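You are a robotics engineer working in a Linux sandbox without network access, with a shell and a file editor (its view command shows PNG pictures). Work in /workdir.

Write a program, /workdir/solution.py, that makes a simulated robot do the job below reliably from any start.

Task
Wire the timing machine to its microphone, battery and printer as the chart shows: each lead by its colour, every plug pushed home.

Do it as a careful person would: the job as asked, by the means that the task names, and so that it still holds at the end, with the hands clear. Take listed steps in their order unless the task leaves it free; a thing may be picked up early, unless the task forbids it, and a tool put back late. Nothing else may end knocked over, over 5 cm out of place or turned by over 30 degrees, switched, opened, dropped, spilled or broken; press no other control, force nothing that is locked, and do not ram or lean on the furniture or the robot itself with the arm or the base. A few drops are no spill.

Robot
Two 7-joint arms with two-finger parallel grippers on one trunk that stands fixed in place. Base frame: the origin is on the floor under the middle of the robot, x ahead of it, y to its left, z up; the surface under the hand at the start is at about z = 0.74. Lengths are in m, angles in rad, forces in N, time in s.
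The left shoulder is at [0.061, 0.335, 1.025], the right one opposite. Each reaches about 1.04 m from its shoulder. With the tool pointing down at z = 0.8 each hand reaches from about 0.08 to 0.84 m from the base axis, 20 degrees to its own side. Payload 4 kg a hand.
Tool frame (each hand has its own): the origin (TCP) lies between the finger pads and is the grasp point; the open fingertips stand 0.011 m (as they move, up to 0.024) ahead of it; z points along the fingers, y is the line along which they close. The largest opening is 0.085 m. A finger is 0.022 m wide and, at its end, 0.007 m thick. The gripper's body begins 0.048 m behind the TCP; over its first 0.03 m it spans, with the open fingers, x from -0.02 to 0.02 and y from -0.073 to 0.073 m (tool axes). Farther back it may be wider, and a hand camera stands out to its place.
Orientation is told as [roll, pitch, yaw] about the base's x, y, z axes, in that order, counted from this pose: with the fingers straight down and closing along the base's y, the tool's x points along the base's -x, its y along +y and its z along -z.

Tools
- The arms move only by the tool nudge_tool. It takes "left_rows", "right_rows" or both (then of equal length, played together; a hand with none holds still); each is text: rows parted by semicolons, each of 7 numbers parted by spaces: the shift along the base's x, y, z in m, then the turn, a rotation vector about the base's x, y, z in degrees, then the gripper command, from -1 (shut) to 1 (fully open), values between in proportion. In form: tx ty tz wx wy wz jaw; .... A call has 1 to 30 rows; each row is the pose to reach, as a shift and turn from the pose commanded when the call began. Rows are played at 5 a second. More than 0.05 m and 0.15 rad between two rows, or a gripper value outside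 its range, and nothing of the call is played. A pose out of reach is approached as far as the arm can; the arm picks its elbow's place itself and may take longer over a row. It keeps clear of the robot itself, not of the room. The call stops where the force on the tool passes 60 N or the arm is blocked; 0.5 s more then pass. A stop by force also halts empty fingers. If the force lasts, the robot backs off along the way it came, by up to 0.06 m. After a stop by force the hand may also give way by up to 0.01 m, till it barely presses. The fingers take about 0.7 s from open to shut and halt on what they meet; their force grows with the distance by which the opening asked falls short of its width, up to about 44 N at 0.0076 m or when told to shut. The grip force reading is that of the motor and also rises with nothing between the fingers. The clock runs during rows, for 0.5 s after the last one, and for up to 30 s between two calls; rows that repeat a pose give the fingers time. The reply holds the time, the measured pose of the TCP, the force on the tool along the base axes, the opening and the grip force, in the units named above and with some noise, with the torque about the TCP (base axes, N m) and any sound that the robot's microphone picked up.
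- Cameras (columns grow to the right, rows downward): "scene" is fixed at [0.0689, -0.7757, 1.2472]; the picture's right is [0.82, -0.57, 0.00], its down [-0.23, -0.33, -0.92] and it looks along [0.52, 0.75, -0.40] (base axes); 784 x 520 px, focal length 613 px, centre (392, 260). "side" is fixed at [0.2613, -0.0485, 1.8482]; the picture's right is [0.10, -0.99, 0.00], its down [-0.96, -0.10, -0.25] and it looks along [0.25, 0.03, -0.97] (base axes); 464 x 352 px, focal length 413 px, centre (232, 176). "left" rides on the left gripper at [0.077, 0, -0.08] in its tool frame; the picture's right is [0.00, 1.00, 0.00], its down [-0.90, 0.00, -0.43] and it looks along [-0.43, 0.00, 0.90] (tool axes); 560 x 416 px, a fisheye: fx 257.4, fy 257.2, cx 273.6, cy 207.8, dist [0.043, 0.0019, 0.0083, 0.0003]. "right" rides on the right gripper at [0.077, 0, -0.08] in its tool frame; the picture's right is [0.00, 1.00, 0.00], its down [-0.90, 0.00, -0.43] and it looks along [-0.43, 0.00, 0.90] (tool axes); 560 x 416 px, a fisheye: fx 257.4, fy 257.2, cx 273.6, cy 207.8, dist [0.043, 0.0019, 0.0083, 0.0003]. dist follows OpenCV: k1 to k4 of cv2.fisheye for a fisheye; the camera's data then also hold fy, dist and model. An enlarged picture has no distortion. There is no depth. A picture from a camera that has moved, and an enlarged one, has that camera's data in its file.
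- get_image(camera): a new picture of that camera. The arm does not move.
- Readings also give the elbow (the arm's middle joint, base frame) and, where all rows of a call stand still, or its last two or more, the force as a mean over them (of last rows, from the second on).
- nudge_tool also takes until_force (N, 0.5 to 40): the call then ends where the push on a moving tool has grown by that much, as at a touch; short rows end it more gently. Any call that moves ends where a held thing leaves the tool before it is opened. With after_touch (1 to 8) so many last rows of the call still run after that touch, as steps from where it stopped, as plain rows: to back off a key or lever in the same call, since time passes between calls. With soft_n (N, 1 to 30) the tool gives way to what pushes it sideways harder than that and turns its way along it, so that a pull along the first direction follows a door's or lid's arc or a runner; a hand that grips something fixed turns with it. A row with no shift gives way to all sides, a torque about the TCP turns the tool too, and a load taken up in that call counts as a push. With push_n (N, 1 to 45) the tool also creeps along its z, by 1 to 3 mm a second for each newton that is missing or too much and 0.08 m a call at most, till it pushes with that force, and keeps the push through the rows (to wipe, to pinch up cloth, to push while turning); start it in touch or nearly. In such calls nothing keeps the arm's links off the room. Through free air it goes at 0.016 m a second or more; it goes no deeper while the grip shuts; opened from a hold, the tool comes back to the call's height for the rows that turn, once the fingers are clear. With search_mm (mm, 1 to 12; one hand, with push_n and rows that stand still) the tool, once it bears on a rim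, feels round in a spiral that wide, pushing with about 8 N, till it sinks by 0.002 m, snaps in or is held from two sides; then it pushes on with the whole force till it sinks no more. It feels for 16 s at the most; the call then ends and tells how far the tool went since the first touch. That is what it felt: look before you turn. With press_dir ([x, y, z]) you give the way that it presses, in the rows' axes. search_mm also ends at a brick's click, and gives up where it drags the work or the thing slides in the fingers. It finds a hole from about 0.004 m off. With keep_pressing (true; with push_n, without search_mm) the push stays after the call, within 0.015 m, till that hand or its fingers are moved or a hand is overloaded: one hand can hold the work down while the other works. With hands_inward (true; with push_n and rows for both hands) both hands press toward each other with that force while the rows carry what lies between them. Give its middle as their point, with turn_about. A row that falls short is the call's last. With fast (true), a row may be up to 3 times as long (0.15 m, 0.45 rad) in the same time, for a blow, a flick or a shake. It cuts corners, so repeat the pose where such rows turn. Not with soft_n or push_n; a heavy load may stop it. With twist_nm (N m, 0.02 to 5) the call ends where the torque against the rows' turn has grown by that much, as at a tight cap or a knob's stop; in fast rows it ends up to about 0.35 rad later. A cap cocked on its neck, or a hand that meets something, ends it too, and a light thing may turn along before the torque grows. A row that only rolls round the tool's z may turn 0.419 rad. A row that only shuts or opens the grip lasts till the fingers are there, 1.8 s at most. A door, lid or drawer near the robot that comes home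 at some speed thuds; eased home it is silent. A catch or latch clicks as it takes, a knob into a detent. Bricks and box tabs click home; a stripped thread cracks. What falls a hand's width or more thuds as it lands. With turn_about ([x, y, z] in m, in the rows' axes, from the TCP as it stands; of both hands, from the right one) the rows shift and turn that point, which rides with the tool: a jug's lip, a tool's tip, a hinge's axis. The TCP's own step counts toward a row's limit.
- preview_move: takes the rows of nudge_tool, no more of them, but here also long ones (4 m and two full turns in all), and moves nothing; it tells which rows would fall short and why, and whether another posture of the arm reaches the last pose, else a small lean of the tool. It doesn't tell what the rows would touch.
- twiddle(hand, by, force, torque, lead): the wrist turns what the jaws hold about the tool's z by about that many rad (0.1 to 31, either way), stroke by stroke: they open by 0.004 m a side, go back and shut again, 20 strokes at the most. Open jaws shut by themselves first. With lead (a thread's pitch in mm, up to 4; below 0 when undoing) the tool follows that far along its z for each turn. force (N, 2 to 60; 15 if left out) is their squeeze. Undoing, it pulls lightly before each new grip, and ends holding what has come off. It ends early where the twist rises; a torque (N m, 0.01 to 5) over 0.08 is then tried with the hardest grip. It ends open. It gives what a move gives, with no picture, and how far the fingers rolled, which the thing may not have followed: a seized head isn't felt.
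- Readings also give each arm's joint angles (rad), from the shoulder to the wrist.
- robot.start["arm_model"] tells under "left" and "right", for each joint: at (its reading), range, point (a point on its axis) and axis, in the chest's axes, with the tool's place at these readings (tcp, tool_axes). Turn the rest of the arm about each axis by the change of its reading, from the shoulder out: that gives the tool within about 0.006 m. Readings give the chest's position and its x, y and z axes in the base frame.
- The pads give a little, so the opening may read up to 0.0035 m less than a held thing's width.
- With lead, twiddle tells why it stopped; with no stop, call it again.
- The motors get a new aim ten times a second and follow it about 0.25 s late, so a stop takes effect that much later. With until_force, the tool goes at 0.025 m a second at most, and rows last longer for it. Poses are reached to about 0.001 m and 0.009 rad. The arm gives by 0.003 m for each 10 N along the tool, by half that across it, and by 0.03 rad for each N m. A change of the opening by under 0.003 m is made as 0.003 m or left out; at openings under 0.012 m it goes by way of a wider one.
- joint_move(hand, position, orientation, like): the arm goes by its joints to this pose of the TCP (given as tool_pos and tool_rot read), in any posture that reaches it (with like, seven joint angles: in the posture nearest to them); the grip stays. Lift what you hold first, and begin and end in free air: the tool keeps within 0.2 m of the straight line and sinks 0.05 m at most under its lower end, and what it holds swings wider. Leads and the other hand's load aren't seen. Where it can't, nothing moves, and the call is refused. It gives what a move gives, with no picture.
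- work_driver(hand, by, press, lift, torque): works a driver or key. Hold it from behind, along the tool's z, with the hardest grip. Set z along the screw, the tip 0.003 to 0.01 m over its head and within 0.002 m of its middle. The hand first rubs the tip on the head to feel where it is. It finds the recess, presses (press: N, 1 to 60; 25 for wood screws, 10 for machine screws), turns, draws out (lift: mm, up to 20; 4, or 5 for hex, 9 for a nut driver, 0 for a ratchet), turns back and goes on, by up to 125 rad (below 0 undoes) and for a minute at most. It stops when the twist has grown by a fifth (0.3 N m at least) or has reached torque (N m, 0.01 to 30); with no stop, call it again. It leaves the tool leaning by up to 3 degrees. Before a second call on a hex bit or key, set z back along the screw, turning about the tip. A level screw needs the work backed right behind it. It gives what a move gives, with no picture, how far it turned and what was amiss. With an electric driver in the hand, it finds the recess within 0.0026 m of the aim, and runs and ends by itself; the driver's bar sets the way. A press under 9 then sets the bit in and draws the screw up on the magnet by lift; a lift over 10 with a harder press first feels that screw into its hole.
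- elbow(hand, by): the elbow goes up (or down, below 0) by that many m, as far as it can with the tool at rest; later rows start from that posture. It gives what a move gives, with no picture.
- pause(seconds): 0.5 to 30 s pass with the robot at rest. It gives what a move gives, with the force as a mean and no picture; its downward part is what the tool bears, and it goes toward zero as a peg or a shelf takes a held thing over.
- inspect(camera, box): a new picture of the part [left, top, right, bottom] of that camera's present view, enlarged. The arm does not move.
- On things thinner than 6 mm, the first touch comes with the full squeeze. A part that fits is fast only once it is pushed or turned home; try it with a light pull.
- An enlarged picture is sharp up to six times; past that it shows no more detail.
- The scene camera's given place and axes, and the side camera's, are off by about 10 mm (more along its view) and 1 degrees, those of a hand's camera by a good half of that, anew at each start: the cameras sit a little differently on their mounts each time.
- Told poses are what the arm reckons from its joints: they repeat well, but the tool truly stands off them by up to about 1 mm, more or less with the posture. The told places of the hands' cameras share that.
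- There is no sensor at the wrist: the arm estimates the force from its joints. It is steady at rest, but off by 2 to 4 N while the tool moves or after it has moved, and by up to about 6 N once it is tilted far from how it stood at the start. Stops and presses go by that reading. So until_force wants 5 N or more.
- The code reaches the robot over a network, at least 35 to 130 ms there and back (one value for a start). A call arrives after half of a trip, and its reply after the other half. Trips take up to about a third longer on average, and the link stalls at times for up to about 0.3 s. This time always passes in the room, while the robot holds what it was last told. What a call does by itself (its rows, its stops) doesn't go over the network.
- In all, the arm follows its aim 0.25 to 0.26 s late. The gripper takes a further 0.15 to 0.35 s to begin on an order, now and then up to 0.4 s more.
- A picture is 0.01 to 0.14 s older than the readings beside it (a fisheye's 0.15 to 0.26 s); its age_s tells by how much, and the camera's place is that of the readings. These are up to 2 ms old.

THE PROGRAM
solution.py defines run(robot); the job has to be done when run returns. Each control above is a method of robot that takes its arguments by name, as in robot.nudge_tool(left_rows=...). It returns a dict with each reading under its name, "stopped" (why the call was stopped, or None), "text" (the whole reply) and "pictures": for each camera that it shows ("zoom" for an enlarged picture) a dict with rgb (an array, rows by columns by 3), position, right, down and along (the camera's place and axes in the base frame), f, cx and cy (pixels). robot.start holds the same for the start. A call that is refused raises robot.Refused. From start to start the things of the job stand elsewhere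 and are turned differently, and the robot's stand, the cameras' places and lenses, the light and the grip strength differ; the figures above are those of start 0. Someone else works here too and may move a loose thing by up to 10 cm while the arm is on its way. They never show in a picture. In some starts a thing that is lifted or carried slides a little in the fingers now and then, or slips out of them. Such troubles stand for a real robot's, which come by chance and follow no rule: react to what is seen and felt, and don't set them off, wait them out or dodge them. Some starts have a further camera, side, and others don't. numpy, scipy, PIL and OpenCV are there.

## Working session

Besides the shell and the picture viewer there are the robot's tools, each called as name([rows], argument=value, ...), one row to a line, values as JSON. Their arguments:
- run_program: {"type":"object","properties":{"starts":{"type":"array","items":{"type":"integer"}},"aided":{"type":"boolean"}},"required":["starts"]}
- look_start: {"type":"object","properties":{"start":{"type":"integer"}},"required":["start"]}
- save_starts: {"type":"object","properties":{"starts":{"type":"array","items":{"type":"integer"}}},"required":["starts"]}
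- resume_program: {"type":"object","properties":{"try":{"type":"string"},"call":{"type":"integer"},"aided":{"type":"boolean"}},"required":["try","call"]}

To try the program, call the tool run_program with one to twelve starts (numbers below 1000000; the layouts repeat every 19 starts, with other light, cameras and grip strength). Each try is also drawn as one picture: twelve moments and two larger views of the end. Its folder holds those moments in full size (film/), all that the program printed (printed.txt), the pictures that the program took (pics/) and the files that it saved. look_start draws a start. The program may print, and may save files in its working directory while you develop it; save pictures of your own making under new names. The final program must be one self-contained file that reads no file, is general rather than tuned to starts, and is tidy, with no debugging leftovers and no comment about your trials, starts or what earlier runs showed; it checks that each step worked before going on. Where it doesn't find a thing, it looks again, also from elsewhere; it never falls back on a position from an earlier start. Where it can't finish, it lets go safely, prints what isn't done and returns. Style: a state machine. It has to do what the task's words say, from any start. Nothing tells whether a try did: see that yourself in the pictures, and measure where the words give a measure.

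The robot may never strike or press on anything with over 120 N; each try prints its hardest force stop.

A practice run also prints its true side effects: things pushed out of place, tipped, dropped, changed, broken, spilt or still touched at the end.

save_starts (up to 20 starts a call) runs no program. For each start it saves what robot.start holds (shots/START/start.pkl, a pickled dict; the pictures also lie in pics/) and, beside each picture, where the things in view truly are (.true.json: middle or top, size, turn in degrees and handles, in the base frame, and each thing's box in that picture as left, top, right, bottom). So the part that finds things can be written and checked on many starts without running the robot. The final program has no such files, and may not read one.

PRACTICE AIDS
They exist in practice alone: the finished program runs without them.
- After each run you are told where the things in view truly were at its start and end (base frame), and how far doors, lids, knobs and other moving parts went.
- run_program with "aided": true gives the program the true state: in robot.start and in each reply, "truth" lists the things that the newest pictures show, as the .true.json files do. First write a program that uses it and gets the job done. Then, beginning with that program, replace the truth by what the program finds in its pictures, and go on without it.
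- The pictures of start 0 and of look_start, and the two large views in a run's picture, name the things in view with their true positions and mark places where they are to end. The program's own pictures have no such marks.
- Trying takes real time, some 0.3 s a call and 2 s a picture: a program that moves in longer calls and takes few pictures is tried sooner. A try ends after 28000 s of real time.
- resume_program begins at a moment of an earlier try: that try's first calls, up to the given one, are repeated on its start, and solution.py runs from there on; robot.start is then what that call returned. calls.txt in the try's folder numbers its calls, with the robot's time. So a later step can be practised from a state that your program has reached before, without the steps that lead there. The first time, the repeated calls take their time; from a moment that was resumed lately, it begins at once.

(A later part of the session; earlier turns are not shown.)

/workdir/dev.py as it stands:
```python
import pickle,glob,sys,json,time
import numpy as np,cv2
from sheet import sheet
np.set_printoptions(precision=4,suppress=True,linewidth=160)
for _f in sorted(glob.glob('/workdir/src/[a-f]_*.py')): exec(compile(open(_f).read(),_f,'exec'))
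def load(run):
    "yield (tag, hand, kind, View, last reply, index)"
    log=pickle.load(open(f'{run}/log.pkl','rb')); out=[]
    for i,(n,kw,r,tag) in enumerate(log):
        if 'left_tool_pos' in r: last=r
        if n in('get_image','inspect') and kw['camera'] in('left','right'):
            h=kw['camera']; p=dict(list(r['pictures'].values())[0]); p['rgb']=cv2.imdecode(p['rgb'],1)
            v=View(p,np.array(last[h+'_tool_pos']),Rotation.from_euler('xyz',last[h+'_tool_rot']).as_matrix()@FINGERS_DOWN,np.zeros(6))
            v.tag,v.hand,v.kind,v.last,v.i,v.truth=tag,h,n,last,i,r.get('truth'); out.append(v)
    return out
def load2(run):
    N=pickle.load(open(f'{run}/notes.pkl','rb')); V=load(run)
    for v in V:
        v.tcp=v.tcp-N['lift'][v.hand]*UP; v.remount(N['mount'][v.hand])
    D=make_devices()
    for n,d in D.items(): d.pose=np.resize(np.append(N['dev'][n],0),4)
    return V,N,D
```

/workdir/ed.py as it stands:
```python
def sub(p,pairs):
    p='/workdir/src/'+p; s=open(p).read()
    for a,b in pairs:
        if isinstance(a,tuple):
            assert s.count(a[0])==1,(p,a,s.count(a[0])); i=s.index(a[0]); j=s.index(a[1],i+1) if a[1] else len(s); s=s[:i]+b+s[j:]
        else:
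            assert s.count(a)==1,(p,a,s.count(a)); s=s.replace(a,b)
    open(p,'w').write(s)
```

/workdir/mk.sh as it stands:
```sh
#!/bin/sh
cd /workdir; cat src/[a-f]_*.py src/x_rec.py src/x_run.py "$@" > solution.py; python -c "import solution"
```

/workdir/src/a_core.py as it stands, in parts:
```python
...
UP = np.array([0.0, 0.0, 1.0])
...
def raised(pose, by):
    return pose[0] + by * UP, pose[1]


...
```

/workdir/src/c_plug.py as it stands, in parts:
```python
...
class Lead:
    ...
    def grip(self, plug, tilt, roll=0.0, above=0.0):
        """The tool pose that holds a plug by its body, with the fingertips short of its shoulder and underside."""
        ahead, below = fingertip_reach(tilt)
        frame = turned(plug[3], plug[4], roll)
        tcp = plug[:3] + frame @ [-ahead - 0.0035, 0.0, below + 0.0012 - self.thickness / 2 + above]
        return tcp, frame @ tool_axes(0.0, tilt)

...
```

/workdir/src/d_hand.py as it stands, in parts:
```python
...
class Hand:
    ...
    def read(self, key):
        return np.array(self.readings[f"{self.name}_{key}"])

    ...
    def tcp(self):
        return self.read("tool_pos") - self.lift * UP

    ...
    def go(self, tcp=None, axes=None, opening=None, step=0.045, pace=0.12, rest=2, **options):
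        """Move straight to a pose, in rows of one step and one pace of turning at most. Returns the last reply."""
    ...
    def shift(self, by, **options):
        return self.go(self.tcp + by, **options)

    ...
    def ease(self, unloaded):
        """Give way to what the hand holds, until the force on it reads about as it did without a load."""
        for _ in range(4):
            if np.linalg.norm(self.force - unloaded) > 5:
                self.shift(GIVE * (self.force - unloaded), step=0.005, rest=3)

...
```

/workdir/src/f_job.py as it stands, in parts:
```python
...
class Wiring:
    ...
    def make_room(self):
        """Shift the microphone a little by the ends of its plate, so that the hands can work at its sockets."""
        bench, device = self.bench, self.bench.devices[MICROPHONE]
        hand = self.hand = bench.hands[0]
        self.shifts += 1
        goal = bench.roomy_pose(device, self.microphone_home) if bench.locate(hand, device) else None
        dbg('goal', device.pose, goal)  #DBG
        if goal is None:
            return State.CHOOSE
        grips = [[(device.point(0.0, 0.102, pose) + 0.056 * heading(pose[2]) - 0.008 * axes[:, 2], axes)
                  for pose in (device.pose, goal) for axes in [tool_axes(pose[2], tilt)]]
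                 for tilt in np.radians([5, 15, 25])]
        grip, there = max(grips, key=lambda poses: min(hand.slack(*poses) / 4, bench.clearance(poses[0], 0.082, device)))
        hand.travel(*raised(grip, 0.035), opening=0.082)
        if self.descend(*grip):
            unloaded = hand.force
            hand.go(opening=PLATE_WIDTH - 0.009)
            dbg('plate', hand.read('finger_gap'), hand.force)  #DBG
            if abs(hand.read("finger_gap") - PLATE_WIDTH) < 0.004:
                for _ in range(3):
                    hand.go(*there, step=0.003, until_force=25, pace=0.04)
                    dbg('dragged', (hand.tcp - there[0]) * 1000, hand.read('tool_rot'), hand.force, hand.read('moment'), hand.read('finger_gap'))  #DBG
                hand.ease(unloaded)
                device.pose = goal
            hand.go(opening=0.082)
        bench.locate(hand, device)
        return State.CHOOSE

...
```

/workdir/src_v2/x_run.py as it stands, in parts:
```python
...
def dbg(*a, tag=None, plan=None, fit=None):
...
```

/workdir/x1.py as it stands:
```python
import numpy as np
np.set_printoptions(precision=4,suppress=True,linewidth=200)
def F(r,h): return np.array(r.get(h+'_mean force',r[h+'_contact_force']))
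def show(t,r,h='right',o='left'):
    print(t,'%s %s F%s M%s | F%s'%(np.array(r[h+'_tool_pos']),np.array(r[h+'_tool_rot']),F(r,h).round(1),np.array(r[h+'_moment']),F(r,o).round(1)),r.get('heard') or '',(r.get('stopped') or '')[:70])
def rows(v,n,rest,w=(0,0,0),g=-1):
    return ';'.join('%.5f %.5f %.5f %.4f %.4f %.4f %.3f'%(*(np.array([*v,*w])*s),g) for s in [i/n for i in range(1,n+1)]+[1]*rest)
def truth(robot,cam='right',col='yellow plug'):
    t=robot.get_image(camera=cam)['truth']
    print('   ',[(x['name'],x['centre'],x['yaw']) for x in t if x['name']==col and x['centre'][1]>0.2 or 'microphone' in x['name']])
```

View /workdir/runs/011_start3/film.png

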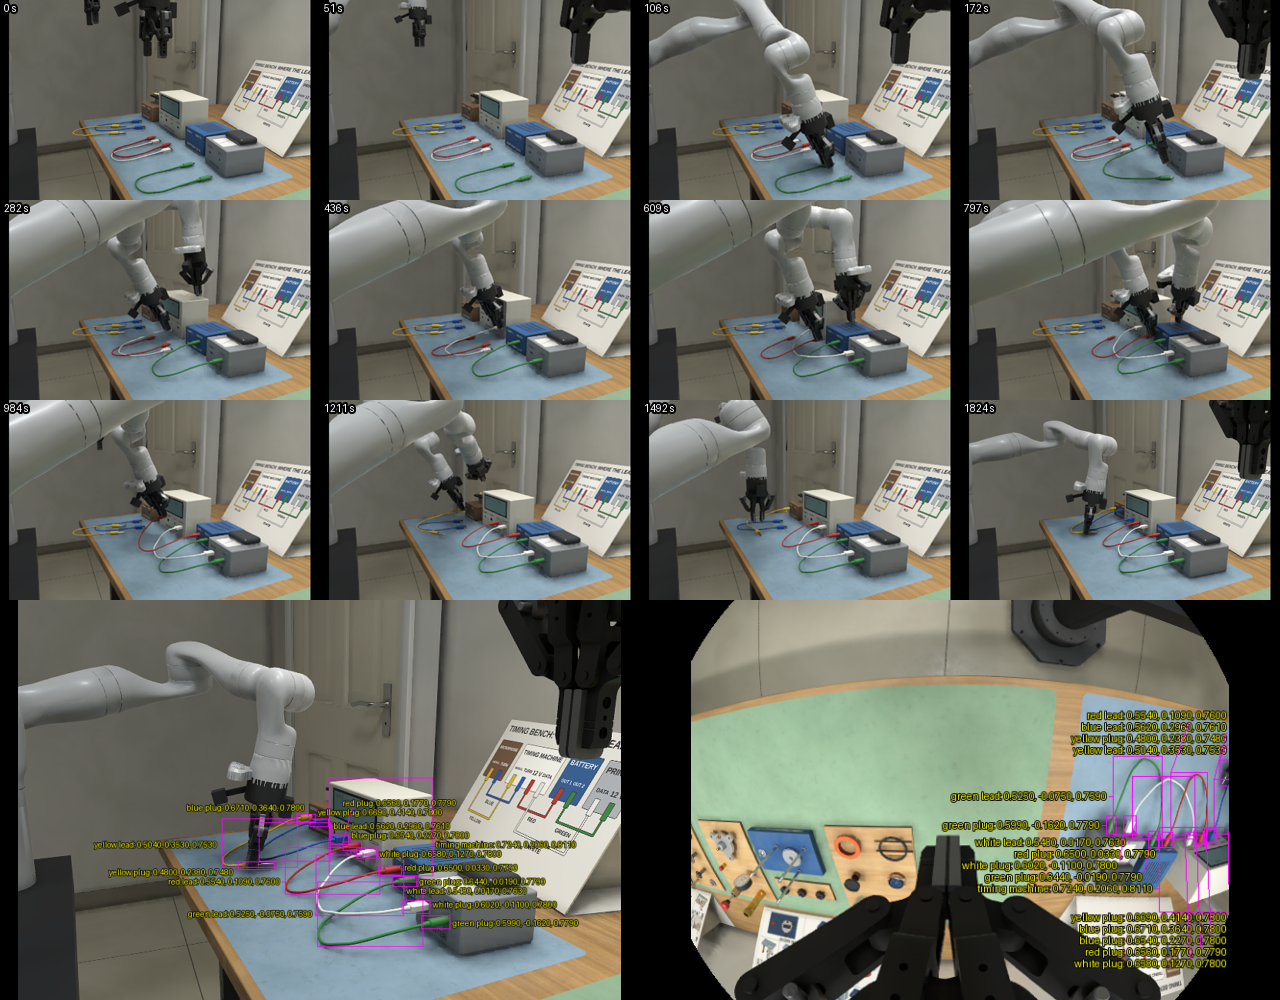

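```bash
cd /workdir && cat t32.py | head -40; python3 - <<'E'
import json,glob,numpy as np
for s in range(19):
    T={}
    P=[]
    for f in glob.glob(f'/workdir/shots/{s}/pics/*.true.json'):
        j=json.load(open(f)); j=j if isinstance(j,list) else j.get('things',j)
        for t in j:
            if 'plug' in t['name']: P.append(tuple(t['centre'][:2]))
            else: T[t['name']]=t
    m=T.get('microphone stand')
    if not m: print(s,'no mic',list(T)); continue
    y=np.radians(m['yaw']+90); c=np.array(m['centre'][:2]); h=np.array([np.cos(y),np.sin(y)]); l=np.array([-h[1],h[0]])
    L=np.array([[(np.array(p)-c)@h+0.056,(np.array(p)-c)@l] for p in set(P)])
    L=L[abs(L[:,1]-0.02)<0.11]
    print(s,c,m['yaw']+90,L[np.argsort(-L[:,0])][:3].round(3).tolist())
E
```

```text
import dev
from dev import *
from layouts import LAY
dev.dbg=lambda *a,**k:None
class R: start=pickle.load(open('shots/0/start.pkl','rb'))
def plate_grip(hand,device,pose,tilt):
    axes=tool_axes(pose[2],tilt); return device.point(0.0,0.102,pose)+0.056*heading(pose[2])-0.007*axes[:,2],axes
for s in map(int,sys.argv[1:]):
    b=Bench(R); t=time.time()
    for d,p in zip(b.devices.values(),LAY[s]): d.pose=np.append(p,0)
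    m=b.devices['microphone']; out=[]
    if not b.is_handy(m,0.006):
        g=b.roomy_pose(m,m.pose); c=lambda p:p[:2]+0.056*heading(p[2])[:2]
        out.append('MOVE %s %.0f'%(((c(g)-c(m.pose))*1000).round(),np.degrees(g[2]-m.pose[2])) if g is not None else 'NOMOVE')
        out.append(' '.join('%.0f/%.0f'%(b.clearance(plate_grip(0,m,m.pose,t),0.082,m)*1000,b.hands[0].slack(plate_grip(0,m,m.pose,t))*1000) for t in np.radians([0,12,24])))
        if g is not None: m.pose=g
    for l in b.leads:
        for e in(0,1):
            S=b.stances(l,e)
            if not S: out.append(l.colour[0]+'%d NONE'%e); continue
            x=S[0]; o='%s%d %s%d%+.0f'%(l.colour[0],e,x.hand.name[0].upper(),np.degrees(x.tilt)+.5,np.degrees(x.roll))
            if x.braces: pl,ax=x.braces[0]; o+=' %.0f%s %.0f°'%((pl[0]-b.devices[l.sockets[e][0]].offsets[l.sockets[e][1]])*1000,'J' if pl[2]==.114 else '',np.degrees(np.arccos(-ax[2,2])))
            else: o+=' UNBRACED'
            out.append(o+('*' if len({y.hand for y in S})>1 else ''))
    print(s,'|'.join(out),'%.0fs'%(time.time()-t),flush=True)
0 no mic ['yellow lead', 'blue lead', 'red lead', 'white lead', 'green lead', 'battery pack']
1 [0.615 0.337] -2.0 [[-0.12, 0.02], [-0.138, -0.062]]
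2 [0.546 0.37 ] -4.0 [[-0.118, 0.079], [-0.123, -0.006]]
3 no mic ['yellow lead', 'blue lead', 'red lead', 'white lead', 'green lead', 'strip printer']
4 no mic ['yellow lead', 'blue lead', 'red lead', 'white lead', 'green lead', 'battery pack']
5 no mic ['yellow lead', 'blue lead', 'red lead', 'white lead', 'green lead', 'battery pack']
6 no mic ['yellow lead', 'blue lead', 'red lead', 'white lead', 'green lead', 'battery pack']
7 [0.57  0.385] 10.0 [[-0.084, -0.001], [-0.121, 0.076], [-0.128, -0.056]]
8 no mic ['yellow lead', 'blue lead', 'red lead', 'white lead', 'green lead', 'battery pack']
9 no mic ['yellow lead', 'blue lead', 'red lead', 'white lead', 'green lead', 'timing machine']
10 no mic ['yellow lead', 'blue lead', 'red lead', 'white lead', 'green lead', 'battery pack']
11 no mic ['yellow lead', 'blue lead', 'red lead', 'white lead', 'green lead', 'timing machine']
12 no mic ['yellow lead', 'blue lead', 'red lead', 'white lead', 'green lead', 'timing machine']
13 no mic ['yellow lead', 'blue lead', 'red lead', 'white lead', 'green lead', 'timing machine']
14 no mic ['yellow lead', 'blue lead', 'red lead', 'white lead', 'green lead', 'battery pack']
15 [0.609 0.335] -5.0 [[-0.071, -0.0], [-0.095, 0.081]]
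16 [0.724 0.291] 14.0 [[-0.065, 0.015], [-0.094, 0.093], [-0.103, -0.044]]
17 no mic ['yellow lead', 'blue lead', 'red lead', 'white lead', 'green lead', 'battery pack']
18 no mic ['yellow lead', 'blue lead', 'red lead', 'white lead', 'green lead', 'timing machine']
```

```bash
cd /workdir && python3 - <<'E'
from ed import sub
sub('f_job.py',[
('"""Shift the microphone a little by the ends of its plate, so that the hands can work at its sockets."""','"""Lift the microphone by the ends of its plate and set it a little aside, so that the hands get to it."""'),
(("                for _ in range(3):\n                    hand.go(*there","                hand.ease(unloaded)"),'''                for _ in range(7):
                    if hand.tcp[2] < grip[0][2] + 0.003:
                        hand.shift(0.005 * UP, step=0.002)
                        dbg('lifting', (hand.tcp - grip[0]) * 1000, hand.read('tool_rot'), hand.force, hand.read('finger_gap'))  #DBG
                for height in (0.005, 0.002, -0.004):
                    hand.go(*raised(there, height), step=0.003, pace=0.03)
                    dbg('moved', (hand.tcp - there[0]) * 1000, hand.read('tool_rot'), hand.force, hand.read('moment'), hand.read('finger_gap'))  #DBG
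'''),
])
E
./mk.sh
```

```text
(no output)
```

run_program(starts=[0,9,17], aided=true)

```text
start 0: the program ran to its end; ended at 1398 s after 827 calls; force stops 0; side effects: none; picture: runs/014_start0/film.png
truly, at the start (base frame, m): yellow lead middle [0.413, 0.278, 0.743]; yellow plug middle [0.522, 0.316, 0.746], turned -92.0 degrees; yellow plug middle [0.519, 0.232, 0.746], turned -92.0 degrees; blue lead middle [0.414, 0.135, 0.743]; blue plug middle [0.526, 0.153, 0.746], turned -103.0 degrees; blue plug middle [0.508, 0.071, 0.746], turned -103.0 degrees; red lead middle [0.422, -0.05, 0.743]; red plug middle [0.511, 0.018, 0.746], turned -74.0 degrees; red plug middle [0.533, -0.063, 0.746], turned -74.0 degrees; white lead middle [0.43, -0.166, 0.743]; white plug middle [0.536, -0.129, 0.745], turned -93.0 degrees; white plug middle [0.532, -0.213, 0.745], turned -93.0 degrees; green lead middle [0.357, -0.309, 0.742]; green plug middle [0.452, -0.248, 0.746], turned -80.0 degrees; green plug middle [0.467, -0.331, 0.746], turned -80.0 degrees; battery pack middle [0.714, -0.152, 0.775], turned -84.0 degrees
truly, at the end (base frame, m): yellow lead middle [0.534, 0.192, 0.764]; yellow plug middle [0.64, 0.265, 0.78], turned -94.0 degrees; yellow plug middle [0.629, 0.112, 0.78], turned -86.0 degrees; blue lead middle [0.527, 0.139, 0.76]; blue plug middle [0.628, 0.213, 0.78], turned -93.0 degrees; blue plug middle [0.624, 0.062, 0.78], turned -87.0 degrees; red lead middle [0.539, -0.074, 0.76]; red plug middle [0.626, 0.011, 0.78], turned -85.0 degrees; red plug middle [0.646, -0.137, 0.78], turned -81.0 degrees; white lead middle [0.557, -0.156, 0.764]; white plug middle [0.629, -0.039, 0.78], turned -85.0 degrees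; white plug middle [0.657, -0.27, 0.78], turned -99.0 degrees; green lead middle [0.553, -0.259, 0.761]; green plug middle [0.654, -0.189, 0.78], turned -81.0 degrees; green plug middle [0.65, -0.322, 0.78], turned -98.0 degrees; strip printer middle [0.728, -0.306, 0.787], turned -98.0 degrees
All ten plugs are home.

start 9: the program ran to its end; ended at 1930 s after 1100 calls; force stops 0; side effects: tm yellow lead b is still touched; picture: runs/014_start9/film.png
truly, at the start (base frame, m): yellow lead middle [0.469, 0.201, 0.743]; yellow plug middle [0.551, 0.284, 0.746], turned -66.0 degrees; yellow plug middle [0.584, 0.207, 0.746], turned -64.0 degrees; blue lead middle [0.453, 0.091, 0.743]; blue plug middle [0.564, 0.119, 0.746], turned -93.0 degrees; blue plug middle [0.553, 0.05, 0.746], turned -94.0 degrees; red lead middle [0.534, -0.103, 0.743]; red plug middle [0.643, -0.084, 0.746], turned -99.0 degrees; red plug middle [0.629, -0.167, 0.746], turned -105.0 degrees; white lead middle [0.538, -0.095, 0.745]; white plug middle [0.639, -0.05, 0.745], turned -89.0 degrees; white plug middle [0.643, -0.134, 0.745], turned -90.0 degrees; green lead middle [0.521, -0.289, 0.743]; green plug middle [0.634, -0.282, 0.746], turned -109.0 degrees; green plug middle [0.606, -0.362, 0.746], turned -109.0 degrees; timing machine middle [0.754, 0.036, 0.811], turned -96.0 degrees
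truly, at the end (base frame, m): yellow lead middle [0.674, 0.219, 0.761]; yellow plug middle [0.801, 0.31, 0.78], turned -80.0 degrees; yellow plug middle [0.723, 0.112, 0.78], turned -88.0 degrees; blue lead middle [0.647, 0.219, 0.754]; blue plug middle [0.806, 0.26, 0.78], turned -84.0 degrees; blue plug middle [0.582, 0.069, 0.746], turned 171.0 degrees; red lead middle [0.602, -0.045, 0.759]; red plug middle [0.726, 0.012, 0.78], turned -88.0 degrees; red plug middle [0.669, -0.123, 0.78], turned -90.0 degrees; white lead middle [0.631, -0.155, 0.771]; white plug middle [0.722, -0.041, 0.779], turned -80.0 degrees; white plug middle [0.716, -0.281, 0.78], turned -110.0 degrees; green lead middle [0.584, -0.249, 0.758]; green plug middle [0.669, -0.175, 0.78], turned -89.0 degrees; green plug middle [0.693, -0.329, 0.776], turned -105.0 degrees; timing machine middle [0.795, 0.039, 0.811], turned -88.0 degrees
569, in drive
    hand.shift(0.004 * (push <= enough) * ahead + GIVE * side, step=0.002, rest=3)
    ~~~~~~~~~~^^^^^^^^^^^^^^^^^^^^^^^^^^^^^^^^^^^^^^^^^^^^^^^^^^^^^^^^^^^^^^^^^^^^
  File "solution.py", line 737, in shift
    return self.go(self.tcp + by, **options)
           ~~~~~~~^^^^^^^^^^^^^^^^^^^^^^^^^^
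  File "solution.py", line 728, in go
    reply = self.robot.nudge_tool(**{f"{self.name}_rows": rows}, **options)
  File "solution.py", line 1736, in g
    if len(s.log) > _CAP: raise RuntimeError('call cap')
                          ^^^^^^^^^^^^^^^^^^^^^^^^^^^^^^
RuntimeError: call cap

start 17: the program ran to its end; ended at 1059 s after 652 calls; force stops 0; side effects: none; picture: runs/014_start17/film.png
truly, at the start (base frame, m): yellow lead middle [0.37, 0.229, 0.743]; yellow plug middle [0.432, 0.323, 0.746], turned -51.0 degrees; yellow plug middle [0.485, 0.258, 0.746], turned -51.0 degrees; blue lead middle [0.311, 0.142, 0.743]; blue plug middle [0.414, 0.19, 0.746], turned -80.0 degrees; blue plug middle [0.418, 0.118, 0.746], turned -83.0 degrees; red lead middle [0.345, 0.044, 0.743]; red plug middle [0.455, 0.064, 0.746], turned -100.0 degrees; red plug middle [0.438, -0.018, 0.746], turned -100.0 degrees; white lead middle [0.283, -0.144, 0.742]; white plug middle [0.368, -0.072, 0.745], turned -72.0 degrees; white plug middle [0.394, -0.152, 0.745], turned -72.0 degrees; green lead middle [0.334, -0.252, 0.743]; green plug middle [0.438, -0.208, 0.746], turned -89.0 degrees; green plug middle [0.439, -0.292, 0.746], turned -89.0 degrees; battery pack middle [0.561, -0.094, 0.775], turned -86.0 degrees
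truly, at the end (base frame, m): yellow lead middle [0.446, 0.276, 0.773]; yellow plug middle [0.564, 0.313, 0.78], turned -100.0 degrees; yellow plug middle [0.511, 0.172, 0.78], turned -93.0 degrees; blue lead middle [0.426, 0.21, 0.761]; blue plug middle [0.547, 0.263, 0.78], turned -99.0 degrees; blue plug middle [0.5, 0.123, 0.78], turned -93.0 degrees; red lead middle [0.393, 0.002, 0.76]; red plug middle [0.496, 0.073, 0.779], turned -93.0 degrees; red plug middle [0.485, -0.074, 0.78], turned -86.0 degrees; white lead middle [0.436, -0.1, 0.77]; white plug middle [0.493, 0.023, 0.78], turned -91.0 degrees; white plug middle [0.548, -0.209, 0.78], turned -96.0 degrees; green lead middle [0.421, -0.209, 0.761]; green plug middle [0.489, -0.126, 0.78], turned -85.0 degrees; green plug middle [0.545, -0.261, 0.78], turned -94.0 degrees; microphone stand middle [0.619, 0.277, 0.797], turned -100.0 degrees
All ten plugs are home.
```

```bash
cd /workdir; cat > flt.sh <<'E'
#!/bin/bash
# terse view of a run
grep -v "survey\|^[0-9]* search\|np.float\|descend\| locate \|  drive\|  before\|touch\|unloaded\|held\|near\|[0-9] braced\|  press\|  relax\|brace True\|carried True\|== \(CARRY\|AIM\|ENTER\|DRIVE\|RELEASE\|VERIFY\|BRACE\|CHOOSE\|GRASP\)" $1/dbg.txt | awk -v a=${2:-70} -v b=${3:-99999} '$1>=a && $1<=b' | cut -c1-140
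E
chmod +x flt.sh; ./flt.sh runs/014_start9 60
```

```text
61 9 [  0.663  -3.463 -10.157   4.436  -5.681   7.745] 0.4600 [ 0.699  0.041 -0.098  0.   ]
64 9 [  0.912  -4.322 -10.14    1.754  -6.477   7.934] 0.5400 [ 0.699  0.041 -0.099  0.   ]
66 == MAKE_ROOM None None None
68 goal [ 0.76   0.211  0.564 -0.   ] [0.734 0.257 0.25  0.   ]
74 plate 0.072 [-1.34 -0.63  0.89]
75 lifting [-0.218  0.453  0.618] [ 0.001 -0.435  0.558] [-0.89 -0.72 -7.23] 0.072
76 lifting [-0.518  0.253  0.618] [ 0.002 -0.429  0.558] [ -0.88  -0.7  -11.25] 0.072
77 lifting [-1.118  0.453  0.718] [ 0.002 -0.424  0.557] [  1.51  -1.53 -11.61] 0.072
78 lifting [-2.318  0.253  1.018] [ 0.003 -0.419  0.559] [  1.61  -0.5  -11.26] 0.072
79 lifting [-2.718  0.153  1.118] [ 0.007 -0.414  0.56 ] [  2.2    0.66 -11.56] 0.072
80 lifting [-3.218  0.453  0.918] [ 0.005 -0.41   0.564] [  2.33   0.03 -12.38] 0.072
81 lifting [-3.218  0.253  1.018] [ 0.005 -0.406  0.562] [-1.3  -0.89 -9.79] 0.072
82 moved [-0.807 -0.045  0.918] [ 0.004 -0.433  0.251] [ -0.66  -3.7  -13.82] [ 0.39 -0.16  0.33] 0.072
83 moved [-0.307  0.155  1.018] [ 0.002 -0.431  0.252] [ -1.69  -1.72 -14.12] [ 0.26 -0.19  0.06] 0.072
84 moved [0.493 0.355 0.818] [ 0.002 -0.44   0.251] [ -2.07  -0.5  -12.47] [ 0.54 -0.09  0.06] 0.072
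89 == SCAN None None left
99 == INSPECT blue 0 right
104 overhead [ 0.576  0.117  0.746 -0.05   0.   ] 1.0000 True
105 stance right [34.  0.] 12
122 brace False [0.024 0.057 0.114] [ 0.275 -0.072 -0.959] [-0.252 -0.968 -0.   ]
126 NOT BRACED
127 socket [ 0.026 -0.703 -0.456] 0.9422
131 entry (0, 0) [ 5.578  0.196 -0.181] [ 6.982  2.536 -2.12 ] True
146 examine blue 0 [-4.291  0.243 -0.001] [-0.067 -0.031] 0.9297
146 == REGRIP blue 0 right
163 brace False [0.024 0.057 0.114] [ 0.275 -0.072 -0.959] [-0.253 -0.967 -0.   ]
167 NOT BRACED
181 examine blue 0 [-4.159 -0.45   0.062] [-0.058 -0.024] 0.9219
181 == REGRIP blue 0 right
181 == INSPECT blue 1 left
186 overhead [ 0.571  0.032  0.746 -1.299  0.   ] 0.9922 True
186 == INSPECT white 0 left
191 overhead [ 0.654 -0.051  0.745  0.015  0.   ] 0.8611 True
192 stance left [20.  0.] 12
209 brace False [0.075 0.075 0.142] [ 0.168  0.388 -0.906] [-0.393  0.87   0.299]
218 brace False [0.08  0.075 0.142] [ 0.331  0.263 -0.906] [-0.709 -0.564 -0.423]
222 NOT BRACED
223 socket [-0.053  0.522 -0.224] 0.9932
227 entry (0, 0) [ 1.903 -0.063 -0.188] [-0.013 -1.197  0.94 ] True
240 examine white 0 [-4.135 -0.008 -0.009] [-0.073 -0.006] 0.9291
240 == REGRIP white 0 left
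255 brace False [0.075 0.075 0.142] [ 0.333  0.26  -0.906] [-0.616  0.788  0.   ]
264 brace False [0.08  0.075 0.142] [ 0.333  0.26  -0.906] [-0.616  0.788  0.   ]
268 NOT BRACED
280 examine white 0 [-2.864 -0.026  0.06 ] [-0.055 -0.016] 0.9365
280 == REGRIP white 0 left
295 brace False [0.075 0.075 0.142] [ 0.335  0.258 -0.906] [0.076 0.951 0.299]
304 brace False [0.08  0.075 0.142] [ 0.335  0.258 -0.906] [0.076 0.951 0.299]
313 brace False [0.075 0.045 0.142] [ 0.387  0.169 -0.906] [0.83  0.363 0.423]
322 brace False [0.08  0.045 0.142] [ 0.387  0.169 -0.906] [0.83  0.363 0.423]
326 NOT BRACED
339 examine white 0 [-3.229  0.587 -0.082] [-0.082 -0.021] 0.9365
339 == REGRIP white 0 left
356 brace False [0.045 0.075 0.142] [ 0.355 -0.229 -0.906] [-0.761  0.492 -0.423]
365 brace False [0.075 0.075 0.142] [ 0.269 -0.482 -0.834] [-0.331 -0.859  0.39 ]
376 brace False [0.075 0.045 0.142] [ 0.289 -0.309 -0.906] [0.954 0.015 0.299]
381 NOT BRACED
393 examine white 0 [-3.41   0.568 -0.096] [-0.052 -0.028] 0.9365
393 == INSPECT white 1 left
400 overhead [ 0.659 -0.135  0.745 -0.122 -0.   ] 0.8750 True
401 stance left [34.  0.] 12
421 socket [ 0.562  1.533 -0.663] 0.9391
425 entry (0, 0) [2.178 0.13  0.579] [-0.127 -0.173 -1.01 ] True
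445 examine white 1 [-0.367 -0.106  0.097] [-0.    -0.006] 1.0000
445 == INSPECT yellow 0 right
450 overhead [0.554 0.284 0.746 0.41  0.001] 1.0000 True
451 stance right [34. 14.] 12
468 brace False [-0.024  0.057  0.114] [ 0.284 -0.002 -0.959] [-0.007 -1.    -0.   ]
472 NOT BRACED
473 socket [0.042 0.019 0.208] 0.9757
477 entry (0, 0) [11.249  0.297  0.277] [ 2.925 -1.114 -0.39 ] False
496 examine yellow 0 [-10.863  -0.814   0.026] [0.01  0.006] 1.0000
496 == REGRIP yellow 0 right
513 brace False [-0.024  0.057  0.114] [ 0.213 -0.188 -0.959] [-0.976 -0.081 -0.201]
517 NOT BRACED
535 examine yellow 0 [-10.028  -0.746   0.009] [0.013 0.004] 1.0000
535 == REGRIP yellow 0 right
551 brace False [0.024 0.057 0.114] [ 0.71   0.481 -0.515] [0.426 0.289 0.857]
555 NOT BRACED
569 examine yellow 0 [-10.071  -0.94    0.038] [0.012 0.005] 1.0000
569 == REGRIP yellow 0 left
579 NOT BRACED
594 examine yellow 0 [-9.37  -0.603  0.031] [0.014 0.004] 1.0000
594 == INSPECT yellow 1 right
600 == INSPECT red 0 right
605 overhead [ 0.656 -0.087  0.745 -0.161  0.   ] 1.0000 False
605 == FREE red 0 right
605 free [ 0.656 -0.087  0.745 -0.161  0.   ] [ 0.647 -0.021  0.746 -0.161  0.   ] 9
606 free by right [ 0.583 -0.074  0.745] -0.2306 0.0000 0.0140 0.0000
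612 relay gap 0.003
617 == INSPECT red 1 left
625 overhead [ 0.639 -0.174  0.745 -0.58   0.   ] 0.9706 True
626 stance left [27.  0.] 12
644 socket [-0.062  0.535 -0.182] 0.9042
648 entry (0, 0) [ 2.842  0.286 -0.696] [ 8.236 -2.483 -2.5  ] False
670 examine red 1 [0.413 0.313 0.145] [0.005 0.011] 1.0000
670 == INSPECT red 0 right
675 overhead [ 0.649 -0.027  0.745 -0.211  0.   ] 1.0000 True
676 stance right [27.  0.] 12
693 brace False [0.025 0.075 0.142] [ 0.355 -0.229 -0.906] [-0.761  0.492 -0.423]
702 brace False [0.025 0.045 0.142] [ 0.4   -0.137 -0.906] [ 0.858 -0.293  0.423]
706 NOT BRACED
707 socket [-0.01   0.235  0.01 ] 0.9894
711 entry (0, 0) [4.803 0.337 0.172] [ 6.437  0.548 -1.18 ] False
723 examine red 0 [ 0.944  0.187 -0.002] [-0.013  0.006] 1.0000
723 == INSPECT green 0 left
730 overhead [ 0.647 -0.287  0.745 -0.329  0.   ] 0.9921 True
731 stance left [34.  0.] 12
749 socket [-0.124 -0.823 -0.526] 0.9353
753 entry (0, 0) [3.356 0.34  0.523] [ 8.948 -3.864 -1.2  ] False
773 examine green 0 [ 0.2   -0.105  0.03 ] [-0.001  0.006] 1.0000
773 == INSPECT green 1 right
778 overhead [ 0.618 -0.369  0.745 -0.609  0.   ] 1.0000 True
779 stance right [27.  0.] 1
797 brace False [-0.004  0.078  0.094] [ 0.52  -0.681 -0.515] [0.783 0.139 0.606]
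802 NOT BRACED
803 socket [-0.029 -0.379  0.494] 0.9447
807 entry (0, 0) [ 2.582 -0.015  0.221] [0.846 0.071 0.91 ] True
820 examine green 1 [-5.577  0.72  -0.03 ] [-0.075  0.011] 1.0000
820 == REGRIP green 1 right
876 examine green 1 [-5.87  -0.035 -0.001] [0.027 0.063] 1.0000
876 == REGRIP green 1 left
892 brace False [-0.004  0.078  0.094] [ 0.52  -0.682 -0.515] [ 0.312 -0.41   0.857]
896 NOT BRACED
909 examine green 1 [-5.514  0.612 -0.015] [-0.048  0.038] 1.0000
909 == REGRIP green 1 right
965 examine green 1 [-7.709 -0.334 -0.021] [0.028 0.08 ] 1.0000
967 == INSPECT yellow 1 left
970 overhead [ 0.645  0.128  0.746 -1.073  0.   ] 0.9926 True
970 == FREE yellow 1 left
970 free [ 0.645  0.128  0.746 -1.073  0.   ] [ 0.663  0.124  0.746 -0.3    0.   ] 15
971 free by left [0.62  0.176 0.746] -1.1252 3.1416 0.0140 -0.2094
977 relay gap 0.003
982 == INSPECT yellow 1 right
990 overhead [ 0.659  0.1    0.746 -0.87   0.   ] 0.9931 True
990 == INSPECT yellow 1 left
997 overhead [ 0.66   0.1    0.746 -0.871  0.   ] 0.9866 True
998 stance left [34.  0.] 12
1015 brace False [-0.075  0.045  0.142] [ 0.442  0.33  -0.834] [0.668 0.499 0.552]
1024 brace False [-0.075  0.075  0.142] [ 0.442  0.33  -0.834] [-0.598  0.802  0.   ]
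1033 brace False [-0.045  0.045  0.142] [ 0.339  0.253 -0.906] [-0.726 -0.542 -0.423]
1037 NOT BRACED
1038 socket [-0.101  0.19  -0.388] 0.9926
1042 entry (0, 0) [9.645 0.123 0.125] [ 6.667 -2.938 -1.44 ] False
1058 examine yellow 1 [-10.212  -0.451  -0.224] [0.013 0.006] 1.0000
1058 == REGRIP yellow 1 left
1075 brace False [-0.075  0.075  0.142] [ 0.359 -0.223 -0.906] [ 0.17  -0.939  0.299]
1084 brace False [-0.075  0.045  0.142] [ 0.359 -0.223 -0.906] [ 0.769 -0.479  0.423]
1093 brace False [-0.08   0.075  0.142] [ 0.359 -0.223 -0.906] [ 0.17  -0.939  0.299]
1097 NOT BRACED
```

```bash
cd /workdir && for s in 0 9 17; do echo start $s; grep "  press\|  relax\|touch\|brace [TF]" runs/014_start$s/dbg.txt | cut -c1-200 | head -48; done
```

```text
start 0
98 touch [ 0.043 -0.334 -0.321]
99   press left [14.6 -1.4 37.7] [-1.4  0.   0.2] None
99 brace True [-0.075  0.075  0.142] [ 0.113 -0.081 -0.99 ] [ 0.159 -0.982  0.098]
116   relax left [ 2.1 -3.1  4.1] [ 0.6  0.2 -0.1]
150 touch [ 0.417 -0.356 -2.399]
151   press right [-0.3  0.   4.9] [-0.8  0.2 -0.2] stopped in row 8 (right hand): the arm was blocked (hand on something outside); the commanded pose is now the measured one
151 brace False [-0.024  0.057  0.114] [ 0.331  0.442 -0.834] [0.919 0.048 0.39 ]
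152   relax right [0.3 0.6 4.6] [0.1 0.  0. ]
160 touch [ 0.621 -0.023 -2.391]
161   press right [-0.6  0.7  2.2] [-0.8 -0.1  0.1] stopped in row 8 (right hand): the arm was blocked (hand on something outside); the commanded pose is now the measured one
161 brace False [0.024 0.057 0.114] [ 0.253  0.338 -0.906] [-0.182  0.937  0.299]
162   relax right [0.  0.3 4.7] [0.1 0.  0. ]
201 touch [ 0.481  0.246 -1.421]
202   press left [ 9.2 -1.2 40.7] [-1.1 -0.2  0. ] None
202 brace True [-0.024  0.057  0.114] [ 0.039 -0.133 -0.99 ] [-0.48  -0.872  0.098]
217   relax left [-1.2 -1.9  5.3] [ 0.9 -0.1  0. ]
270 touch [ 0.118  0.586 -0.421]
271   press left [10.2 -0.2 39.2] [-1.3 -0.1  0. ] None
271 brace True [-0.025  0.045  0.142] [ 0.062 -0.124 -0.99 ] [-0.318 -0.943  0.098]
295   relax left [ 2.5 -2.5  4. ] [0.9 0.1 0.2]
326 touch [-0.388  0.179 -0.424]
327   press left [ 9.7 -0.2 40.3] [-1.2 -0.1 -0.4] None
327 brace True [0.024 0.057 0.114] [ 0.097 -0.099 -0.99 ] [-0.714 -0.7   -0.   ]
346   relax left [ 0.9 -2.1  4.1] [1.3 0.1 0.2]
379 touch [ 0.054  0.031 -0.361]
380   press right [ 8.2  0.2 40.3] [-1.2 -0.4  0.2] None
380 brace True [-0.026  0.085  0.07 ] [ 0.069  0.417 -0.906] [0.147 0.894 0.423]
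395   relax right [ 1.7 -0.1  4.5] [1.  0.4 0. ]
428 touch [-0.32 -0.17 -0.71]
429   press left [-0.5 -0.1  0.7] [-1.6  0.6 -0.1] stopped in row 8 (left hand): the arm was blocked (hand on something outside); the commanded pose is now the measured one
429 brace False [0.025 0.075 0.142] [ 0.127 -0.254 -0.959] [-0.328 -0.923  0.201]
430   relax left [ 1.  -1.   3.2] [ 0.7 -0.1 -0.2]
437 touch [ 0.364  0.687 -0.18 ]
438   press left [ 0.1 -1.9  0.5] [-1.2  0.3  0.4] stopped in row 8 (left hand): the arm was blocked (hand on something outside); the commanded pose is now the measured one
438 brace False [0.025 0.045 0.142] [ 0.114 -0.08  -0.99 ] [ 0.808 -0.573  0.139]
439   relax left [-0.8 -1.1  4.4] [0.2 0.1 0. ]
483 touch [ 0.585  0.569 -0.599]
484   press right [11.6 -2.  39.1] [-1.1 -0.1  0.2] None
484 brace True [-0.024  0.078  0.094] [ 0.139 -0.005 -0.99 ] [-0.675  0.731 -0.098]
498   relax right [-0.7  0.9  4.9] [ 1.   0.1 -0.1]
551 touch [-0.446  0.124 -1.161]
552   press right [11.9 -1.1 38.7] [-1.3 -0.6  0.1] None
552 brace True [0.075 0.075 0.142] [ 0.215  0.186 -0.959] [-0.654  0.756  0.   ]
569   relax right [ 0.9 -0.7  5. ] [ 0.8  0.6 -0.1]
603 touch [ 0.206  0.432 -1.17 ]
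604   press left [-2.6 -1.8  3.4] [-0.4  0.8 -1. ] stopped in row 8 (left hand): the arm was blocked (hand on something outside); the commanded pose is now the measured one
604 brace False [0.024 0.078 0.094] [ 0.449 -0.627 -0.636] [0.837 0.046 0.546]
605   relax left [-0.9 -1.6  4.4] [-0.2  0.2  0. ]
start 9
121 touch [ 0.388  0.488 -1.331]
122   press left [-1.6  0.1  2.8] [-1.2 -0.3 -0.3] stopped in row 8 (left hand): the arm was blocked (hand on something outside); the commanded pose is now the measured one
122 brace False [0.024 0.057 0.114] [ 0.275 -0.072 -0.959] [-0.252 -0.968 -0.   ]
123   relax left [1.  0.2 4.2] [0.1 0.1 0. ]
162 touch [ 0.297 -0.124 -1.131]
163   press left [-0.6  0.1  2.4] [-1.5 -0.5 -0.9] stopped in row 8 (left hand): the arm was blocked (hand on something outside); the commanded pose is now the measured one
163 brace False [0.024 0.057 0.114] [ 0.275 -0.072 -0.959] [-0.253 -0.967 -0.   ]
164   relax left [ 0.  -0.1  4.2] [0.2 0.1 0.1]
208 touch [ 0.156 -0.425 -0.212]
209   press right [ 0.7 -1.5  0.8] [-2.  -0.3 -0.3] stopped in row 8 (right hand): the arm was blocked (hand on something outside); the commanded pose is now the measured one
209 brace False [0.075 0.075 0.142] [ 0.168  0.388 -0.906] [-0.393  0.87   0.299]
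210   relax right [ 1.  -1.3  4.2] [1.  0.  0.2]
217 touch [-0.191 -0.178  1.018]
218   press right [ 0.3 -0.2  2. ] [-1.2 -1.   0. ] stopped in row 8 (right hand): the arm was blocked (hand on something outside); the commanded pose is now the measured one
218 brace False [0.08  0.075 0.142] [ 0.331  0.263 -0.906] [-0.709 -0.564 -0.423]
219   relax right [0.3 0.  4.1] [-0.3  0.8 -0.2]
254 touch [-0.633  0.152 -0.592]
255   press right [ 1.  -1.2  1.1] [-1.3 -0.8 -0.1] stopped in row 8 (right hand): the arm was blocked (hand on something outside); the commanded pose is now the measured one
255 brace False [0.075 0.075 0.142] [ 0.333  0.26  -0.906] [-0.616  0.788  0.   ]
256   relax right [ 0.5 -1.5  3.8] [ 0.1 -0.2 -0.1]
263 touch [ 0.351  0.248 -0.492]
264   press right [ 1.9 -0.5  1.2] [-1.7 -0.7 -0.3] stopped in row 8 (right hand): the arm was blocked (hand on something outside); the commanded pose is now the measured one
264 brace False [0.08  0.075 0.142] [ 0.333  0.26  -0.906] [-0.616  0.788  0.   ]
265   relax right [ 2.3 -0.3  3.8] [0.1 0.  0.1]
294 touch [ 0.076 -0.12  -0.412]
295   press right [ 1.5  0.6 -0.6] [-1.9 -0.6  0. ] stopped in row 8 (right hand): the arm was blocked (hand on something outside); the commanded pose is now the measured one
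295 brace False [0.075 0.075 0.142] [ 0.335  0.258 -0.906] [0.076 0.951 0.299]
296   relax right [2.2 0.  2.8] [0.3 0.2 0. ]
303 touch [ 0.205 -1.021 -0.512]
304   press right [1.1 0.8 1.8] [-1.9  0.   0. ] stopped in row 8 (right hand): the arm was blocked (hand on something outside); the commanded pose is now the measured one
304 brace False [0.08  0.075 0.142] [ 0.335  0.258 -0.906] [0.076 0.951 0.299]
305   relax right [0.9 0.5 3.9] [0.1 0.  0. ]
312 touch [-0.223 -0.554  0.318]
313   press right [ 1.4 -1.1  3.9] [-1.5 -0.2  0.1] stopped in row 8 (right hand): the arm was blocked (hand on something outside); the commanded pose is now the measured one
313 brace False [0.075 0.045 0.142] [ 0.387  0.169 -0.906] [0.83  0.363 0.423]
314   relax right [ 2.5 -1.   2.7] [ 0.3 -0.1  0. ]
321 touch [-0.094  0.246  0.418]
322   press right [ 0.2 -0.4  0.8] [-1.9 -0.9  0. ] stopped in row 8 (right hand): the arm was blocked (hand on something outside); the commanded pose is now the measured one
322 brace False [0.08  0.045 0.142] [ 0.387  0.169 -0.906] [0.83  0.363 0.423]
323   relax right [-0.3 -1.   3.4] [0.2 0.  0. ]
355 touch [-0.056 -0.451 -0.232]
356   press left [ 0.7 -0.6 -0.1] [-1.4  0.6 -0.2] stopped in row 8 (left hand): the arm was blocked (hand on something outside); the commanded pose is now the measured one
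356 brace False [0.045 0.075 0.142] [ 0.355 -0.229 -0.906] [-0.761  0.492 -0.423]
357   relax left [ 3.  -1.   3.9] [-0.1  0.1 -0.1]
364 touch [ 0.565  0.254 -1.37 ]
365   press left [-0.7 -0.2 -1. ] [-1.5  1.  -0.5] stopped in row 8 (left hand): the arm was blocked (hand on something outside); the commanded pose is now the measured one
365 brace False [0.075 0.075 0.142] [ 0.269 -0.482 -0.834] [-0.331 -0.859  0.39 ]
366   relax left [0.8 0.1 4. ] [ 0.  -0.5  0. ]
start 17
120 touch [ 0.509  0.094 -1.159]
121   press left [10.2  3.1 41.2] [-0.6  0.   0.4] None
121 brace True [-0.075  0.075  0.142] [-0.004 -0.139 -0.99 ] [-1.    0.03 -0.  ]
141   relax left [-1.   0.   4.3] [ 0.5 -0.2 -0.3]
176 touch [ 0.012  0.595 -1.259]
177   press left [ 6.   2.  42.9] [-0.8  0.3  0.5] None
177 brace True [-0.024  0.057  0.114] [ 0.105 -0.092 -0.99 ] [-0.659 -0.752 -0.   ]
198   relax left [1.9 2.4 3.7] [ 0.7 -0.2 -0.1]
233 touch [-0.112 -0.489 -0.956]
234   press left [ 8.2  3.6 41.4] [-1.1 -0.1 -0.3] None
234 brace True [-0.025  0.075  0.142] [-0.004 -0.139 -0.99 ] [-0.728 -0.679  0.098]
250   relax left [1.2 1.3 3.7] [0.9 0.3 0.3]
285 touch [ 0.768 -0.804  0.39 ]
286   press right [ 5.8 -2.4 42.9] [-1.4  0.4 -0.3] None
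286 brace True [-0.024  0.078  0.094] [ 0.002  0.139 -0.99 ] [0.016 0.99  0.139]
299   relax right [0.6 0.1 3.8] [ 0.9 -0.2  0.4]
332 touch [ 0.422  0.03  -0.956]
333   press left [ 7.1  1.5 41.4] [-1.5 -0.2 -0.4] None
333 brace True [0.075 0.075 0.142] [-0.004 -0.139 -0.99 ] [-0.728 -0.679  0.098]
346   relax left [ 1.2 -0.5  3.8] [ 1.3 -0.2  0.5]
379 touch [-0.044  0.049  0.05 ]
380   press right [ 2.1 -3.8 44.5] [-1.  -0.1 -0.1] None
380 brace True [0.026 0.085 0.07 ] [-0.006  0.139 -0.99 ] [-0.734  0.672  0.098]
396   relax right [-1.4 -0.6  5.6] [1.2 0.1 0.4]
431 touch [-0.071 -0.289  0.15 ]
432   press right [ 5.5 -2.3 43.1] [-1.3  0.5 -0.4] None
432 brace True [0.024 0.078 0.094] [ 0.002  0.139 -0.99 ] [-0.696  0.712  0.098]
448   relax right [0.5 0.9 3.8] [ 0.9 -0.6  0.3]
481 touch [-0.297 -0.06  -0.856]
482   press left [ 6.2  6.  42.2] [-1.2  0.4 -0.3] None
482 brace True [0.025 0.075 0.142] [-0.004 -0.139 -0.99 ] [-0.728 -0.679  0.098]
497   relax left [0.  1.1 4.7] [ 1.3 -0.4  0.2]
550 touch [ 0.105  0.355 -0.959]
551   press left [ 7.5  2.6 41.7] [-1.5 -0.3 -0.7] None
551 brace True [0.024 0.057 0.114] [ 0.079 -0.114 -0.99 ] [-0.822 -0.57  -0.   ]
570   relax left [1.2 0.6 3.1] [1.2 0.3 0.6]
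605 touch [-0.089  0.545 -0.956]
606   press left [ 3.9  8.8 42. ] [-0.9  0.2  0.1] None
606 brace True [-0.026  0.085  0.07 ] [ 0.109 -0.087 -0.99 ] [ 0.104 -0.99   0.098]
619   relax left [-0.2  2.2  4.6] [ 0.9 -0.2 -0.1]
```

```bash
cd /workdir && grep "locate timing" runs/014_start9/dbg.txt | head -3 | cut -c1-100; cat x1.py - > solution.py <<'E'
def sh(t,r):
    print(t,'t%.1f'%r['time_s'],np.array(r['right_tool_pos']),np.array(r['right_tool_rot']),np.array(r['right_contact_force']),r.get('right_still pressing with'),(r.get('stopped') or '')[:70])
def run(robot):
    sh('start',robot.start)
    h=np.array([np.cos(-0.098),np.sin(-0.098),0])
    d=-0.36*h+[0,0,-0.933]
    for f,n in ((42,1),(42,3),(42,5),(36,7),(33,7),(30,7),(27,7)):
        r=robot.nudge_tool(right_rows=rows([0,0,0],1,n-1),push_n=f,press_dir=d.tolist(),keep_pressing=True); sh('press %d %d'%(f,n),r)
        if not r['stopped']:
            sh('  pause',robot.pause(seconds=1.0))
            sh('  other',robot.nudge_tool(left_rows=rows([0,0,0.002],1,3)))
            sh('  other',robot.nudge_tool(left_rows=rows([0,0,-0.002],1,3),until_force=10))
        r=robot.nudge_tool(right_rows=rows([0,0,0],1,7),push_n=4,press_dir=d.tolist()); sh('  relax',r)
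E
```

```text
183 locate timing machine 9 [ 0.699  0.041 -0.097  0.   ] [ 0.095 -0.019  1.777  0.06 ] 0.9629 0.229
188 locate timing machine 9 [ 0.699  0.041 -0.098  0.   ] [-0.104 -0.418 -0.872  0.018] 0.9645 0.187
239 locate timing machine 8 [ 0.705  0.037 -0.037 -0.   ] [ 5.606 -3.342 60.729 -0.077] 0.9737 0.227
```

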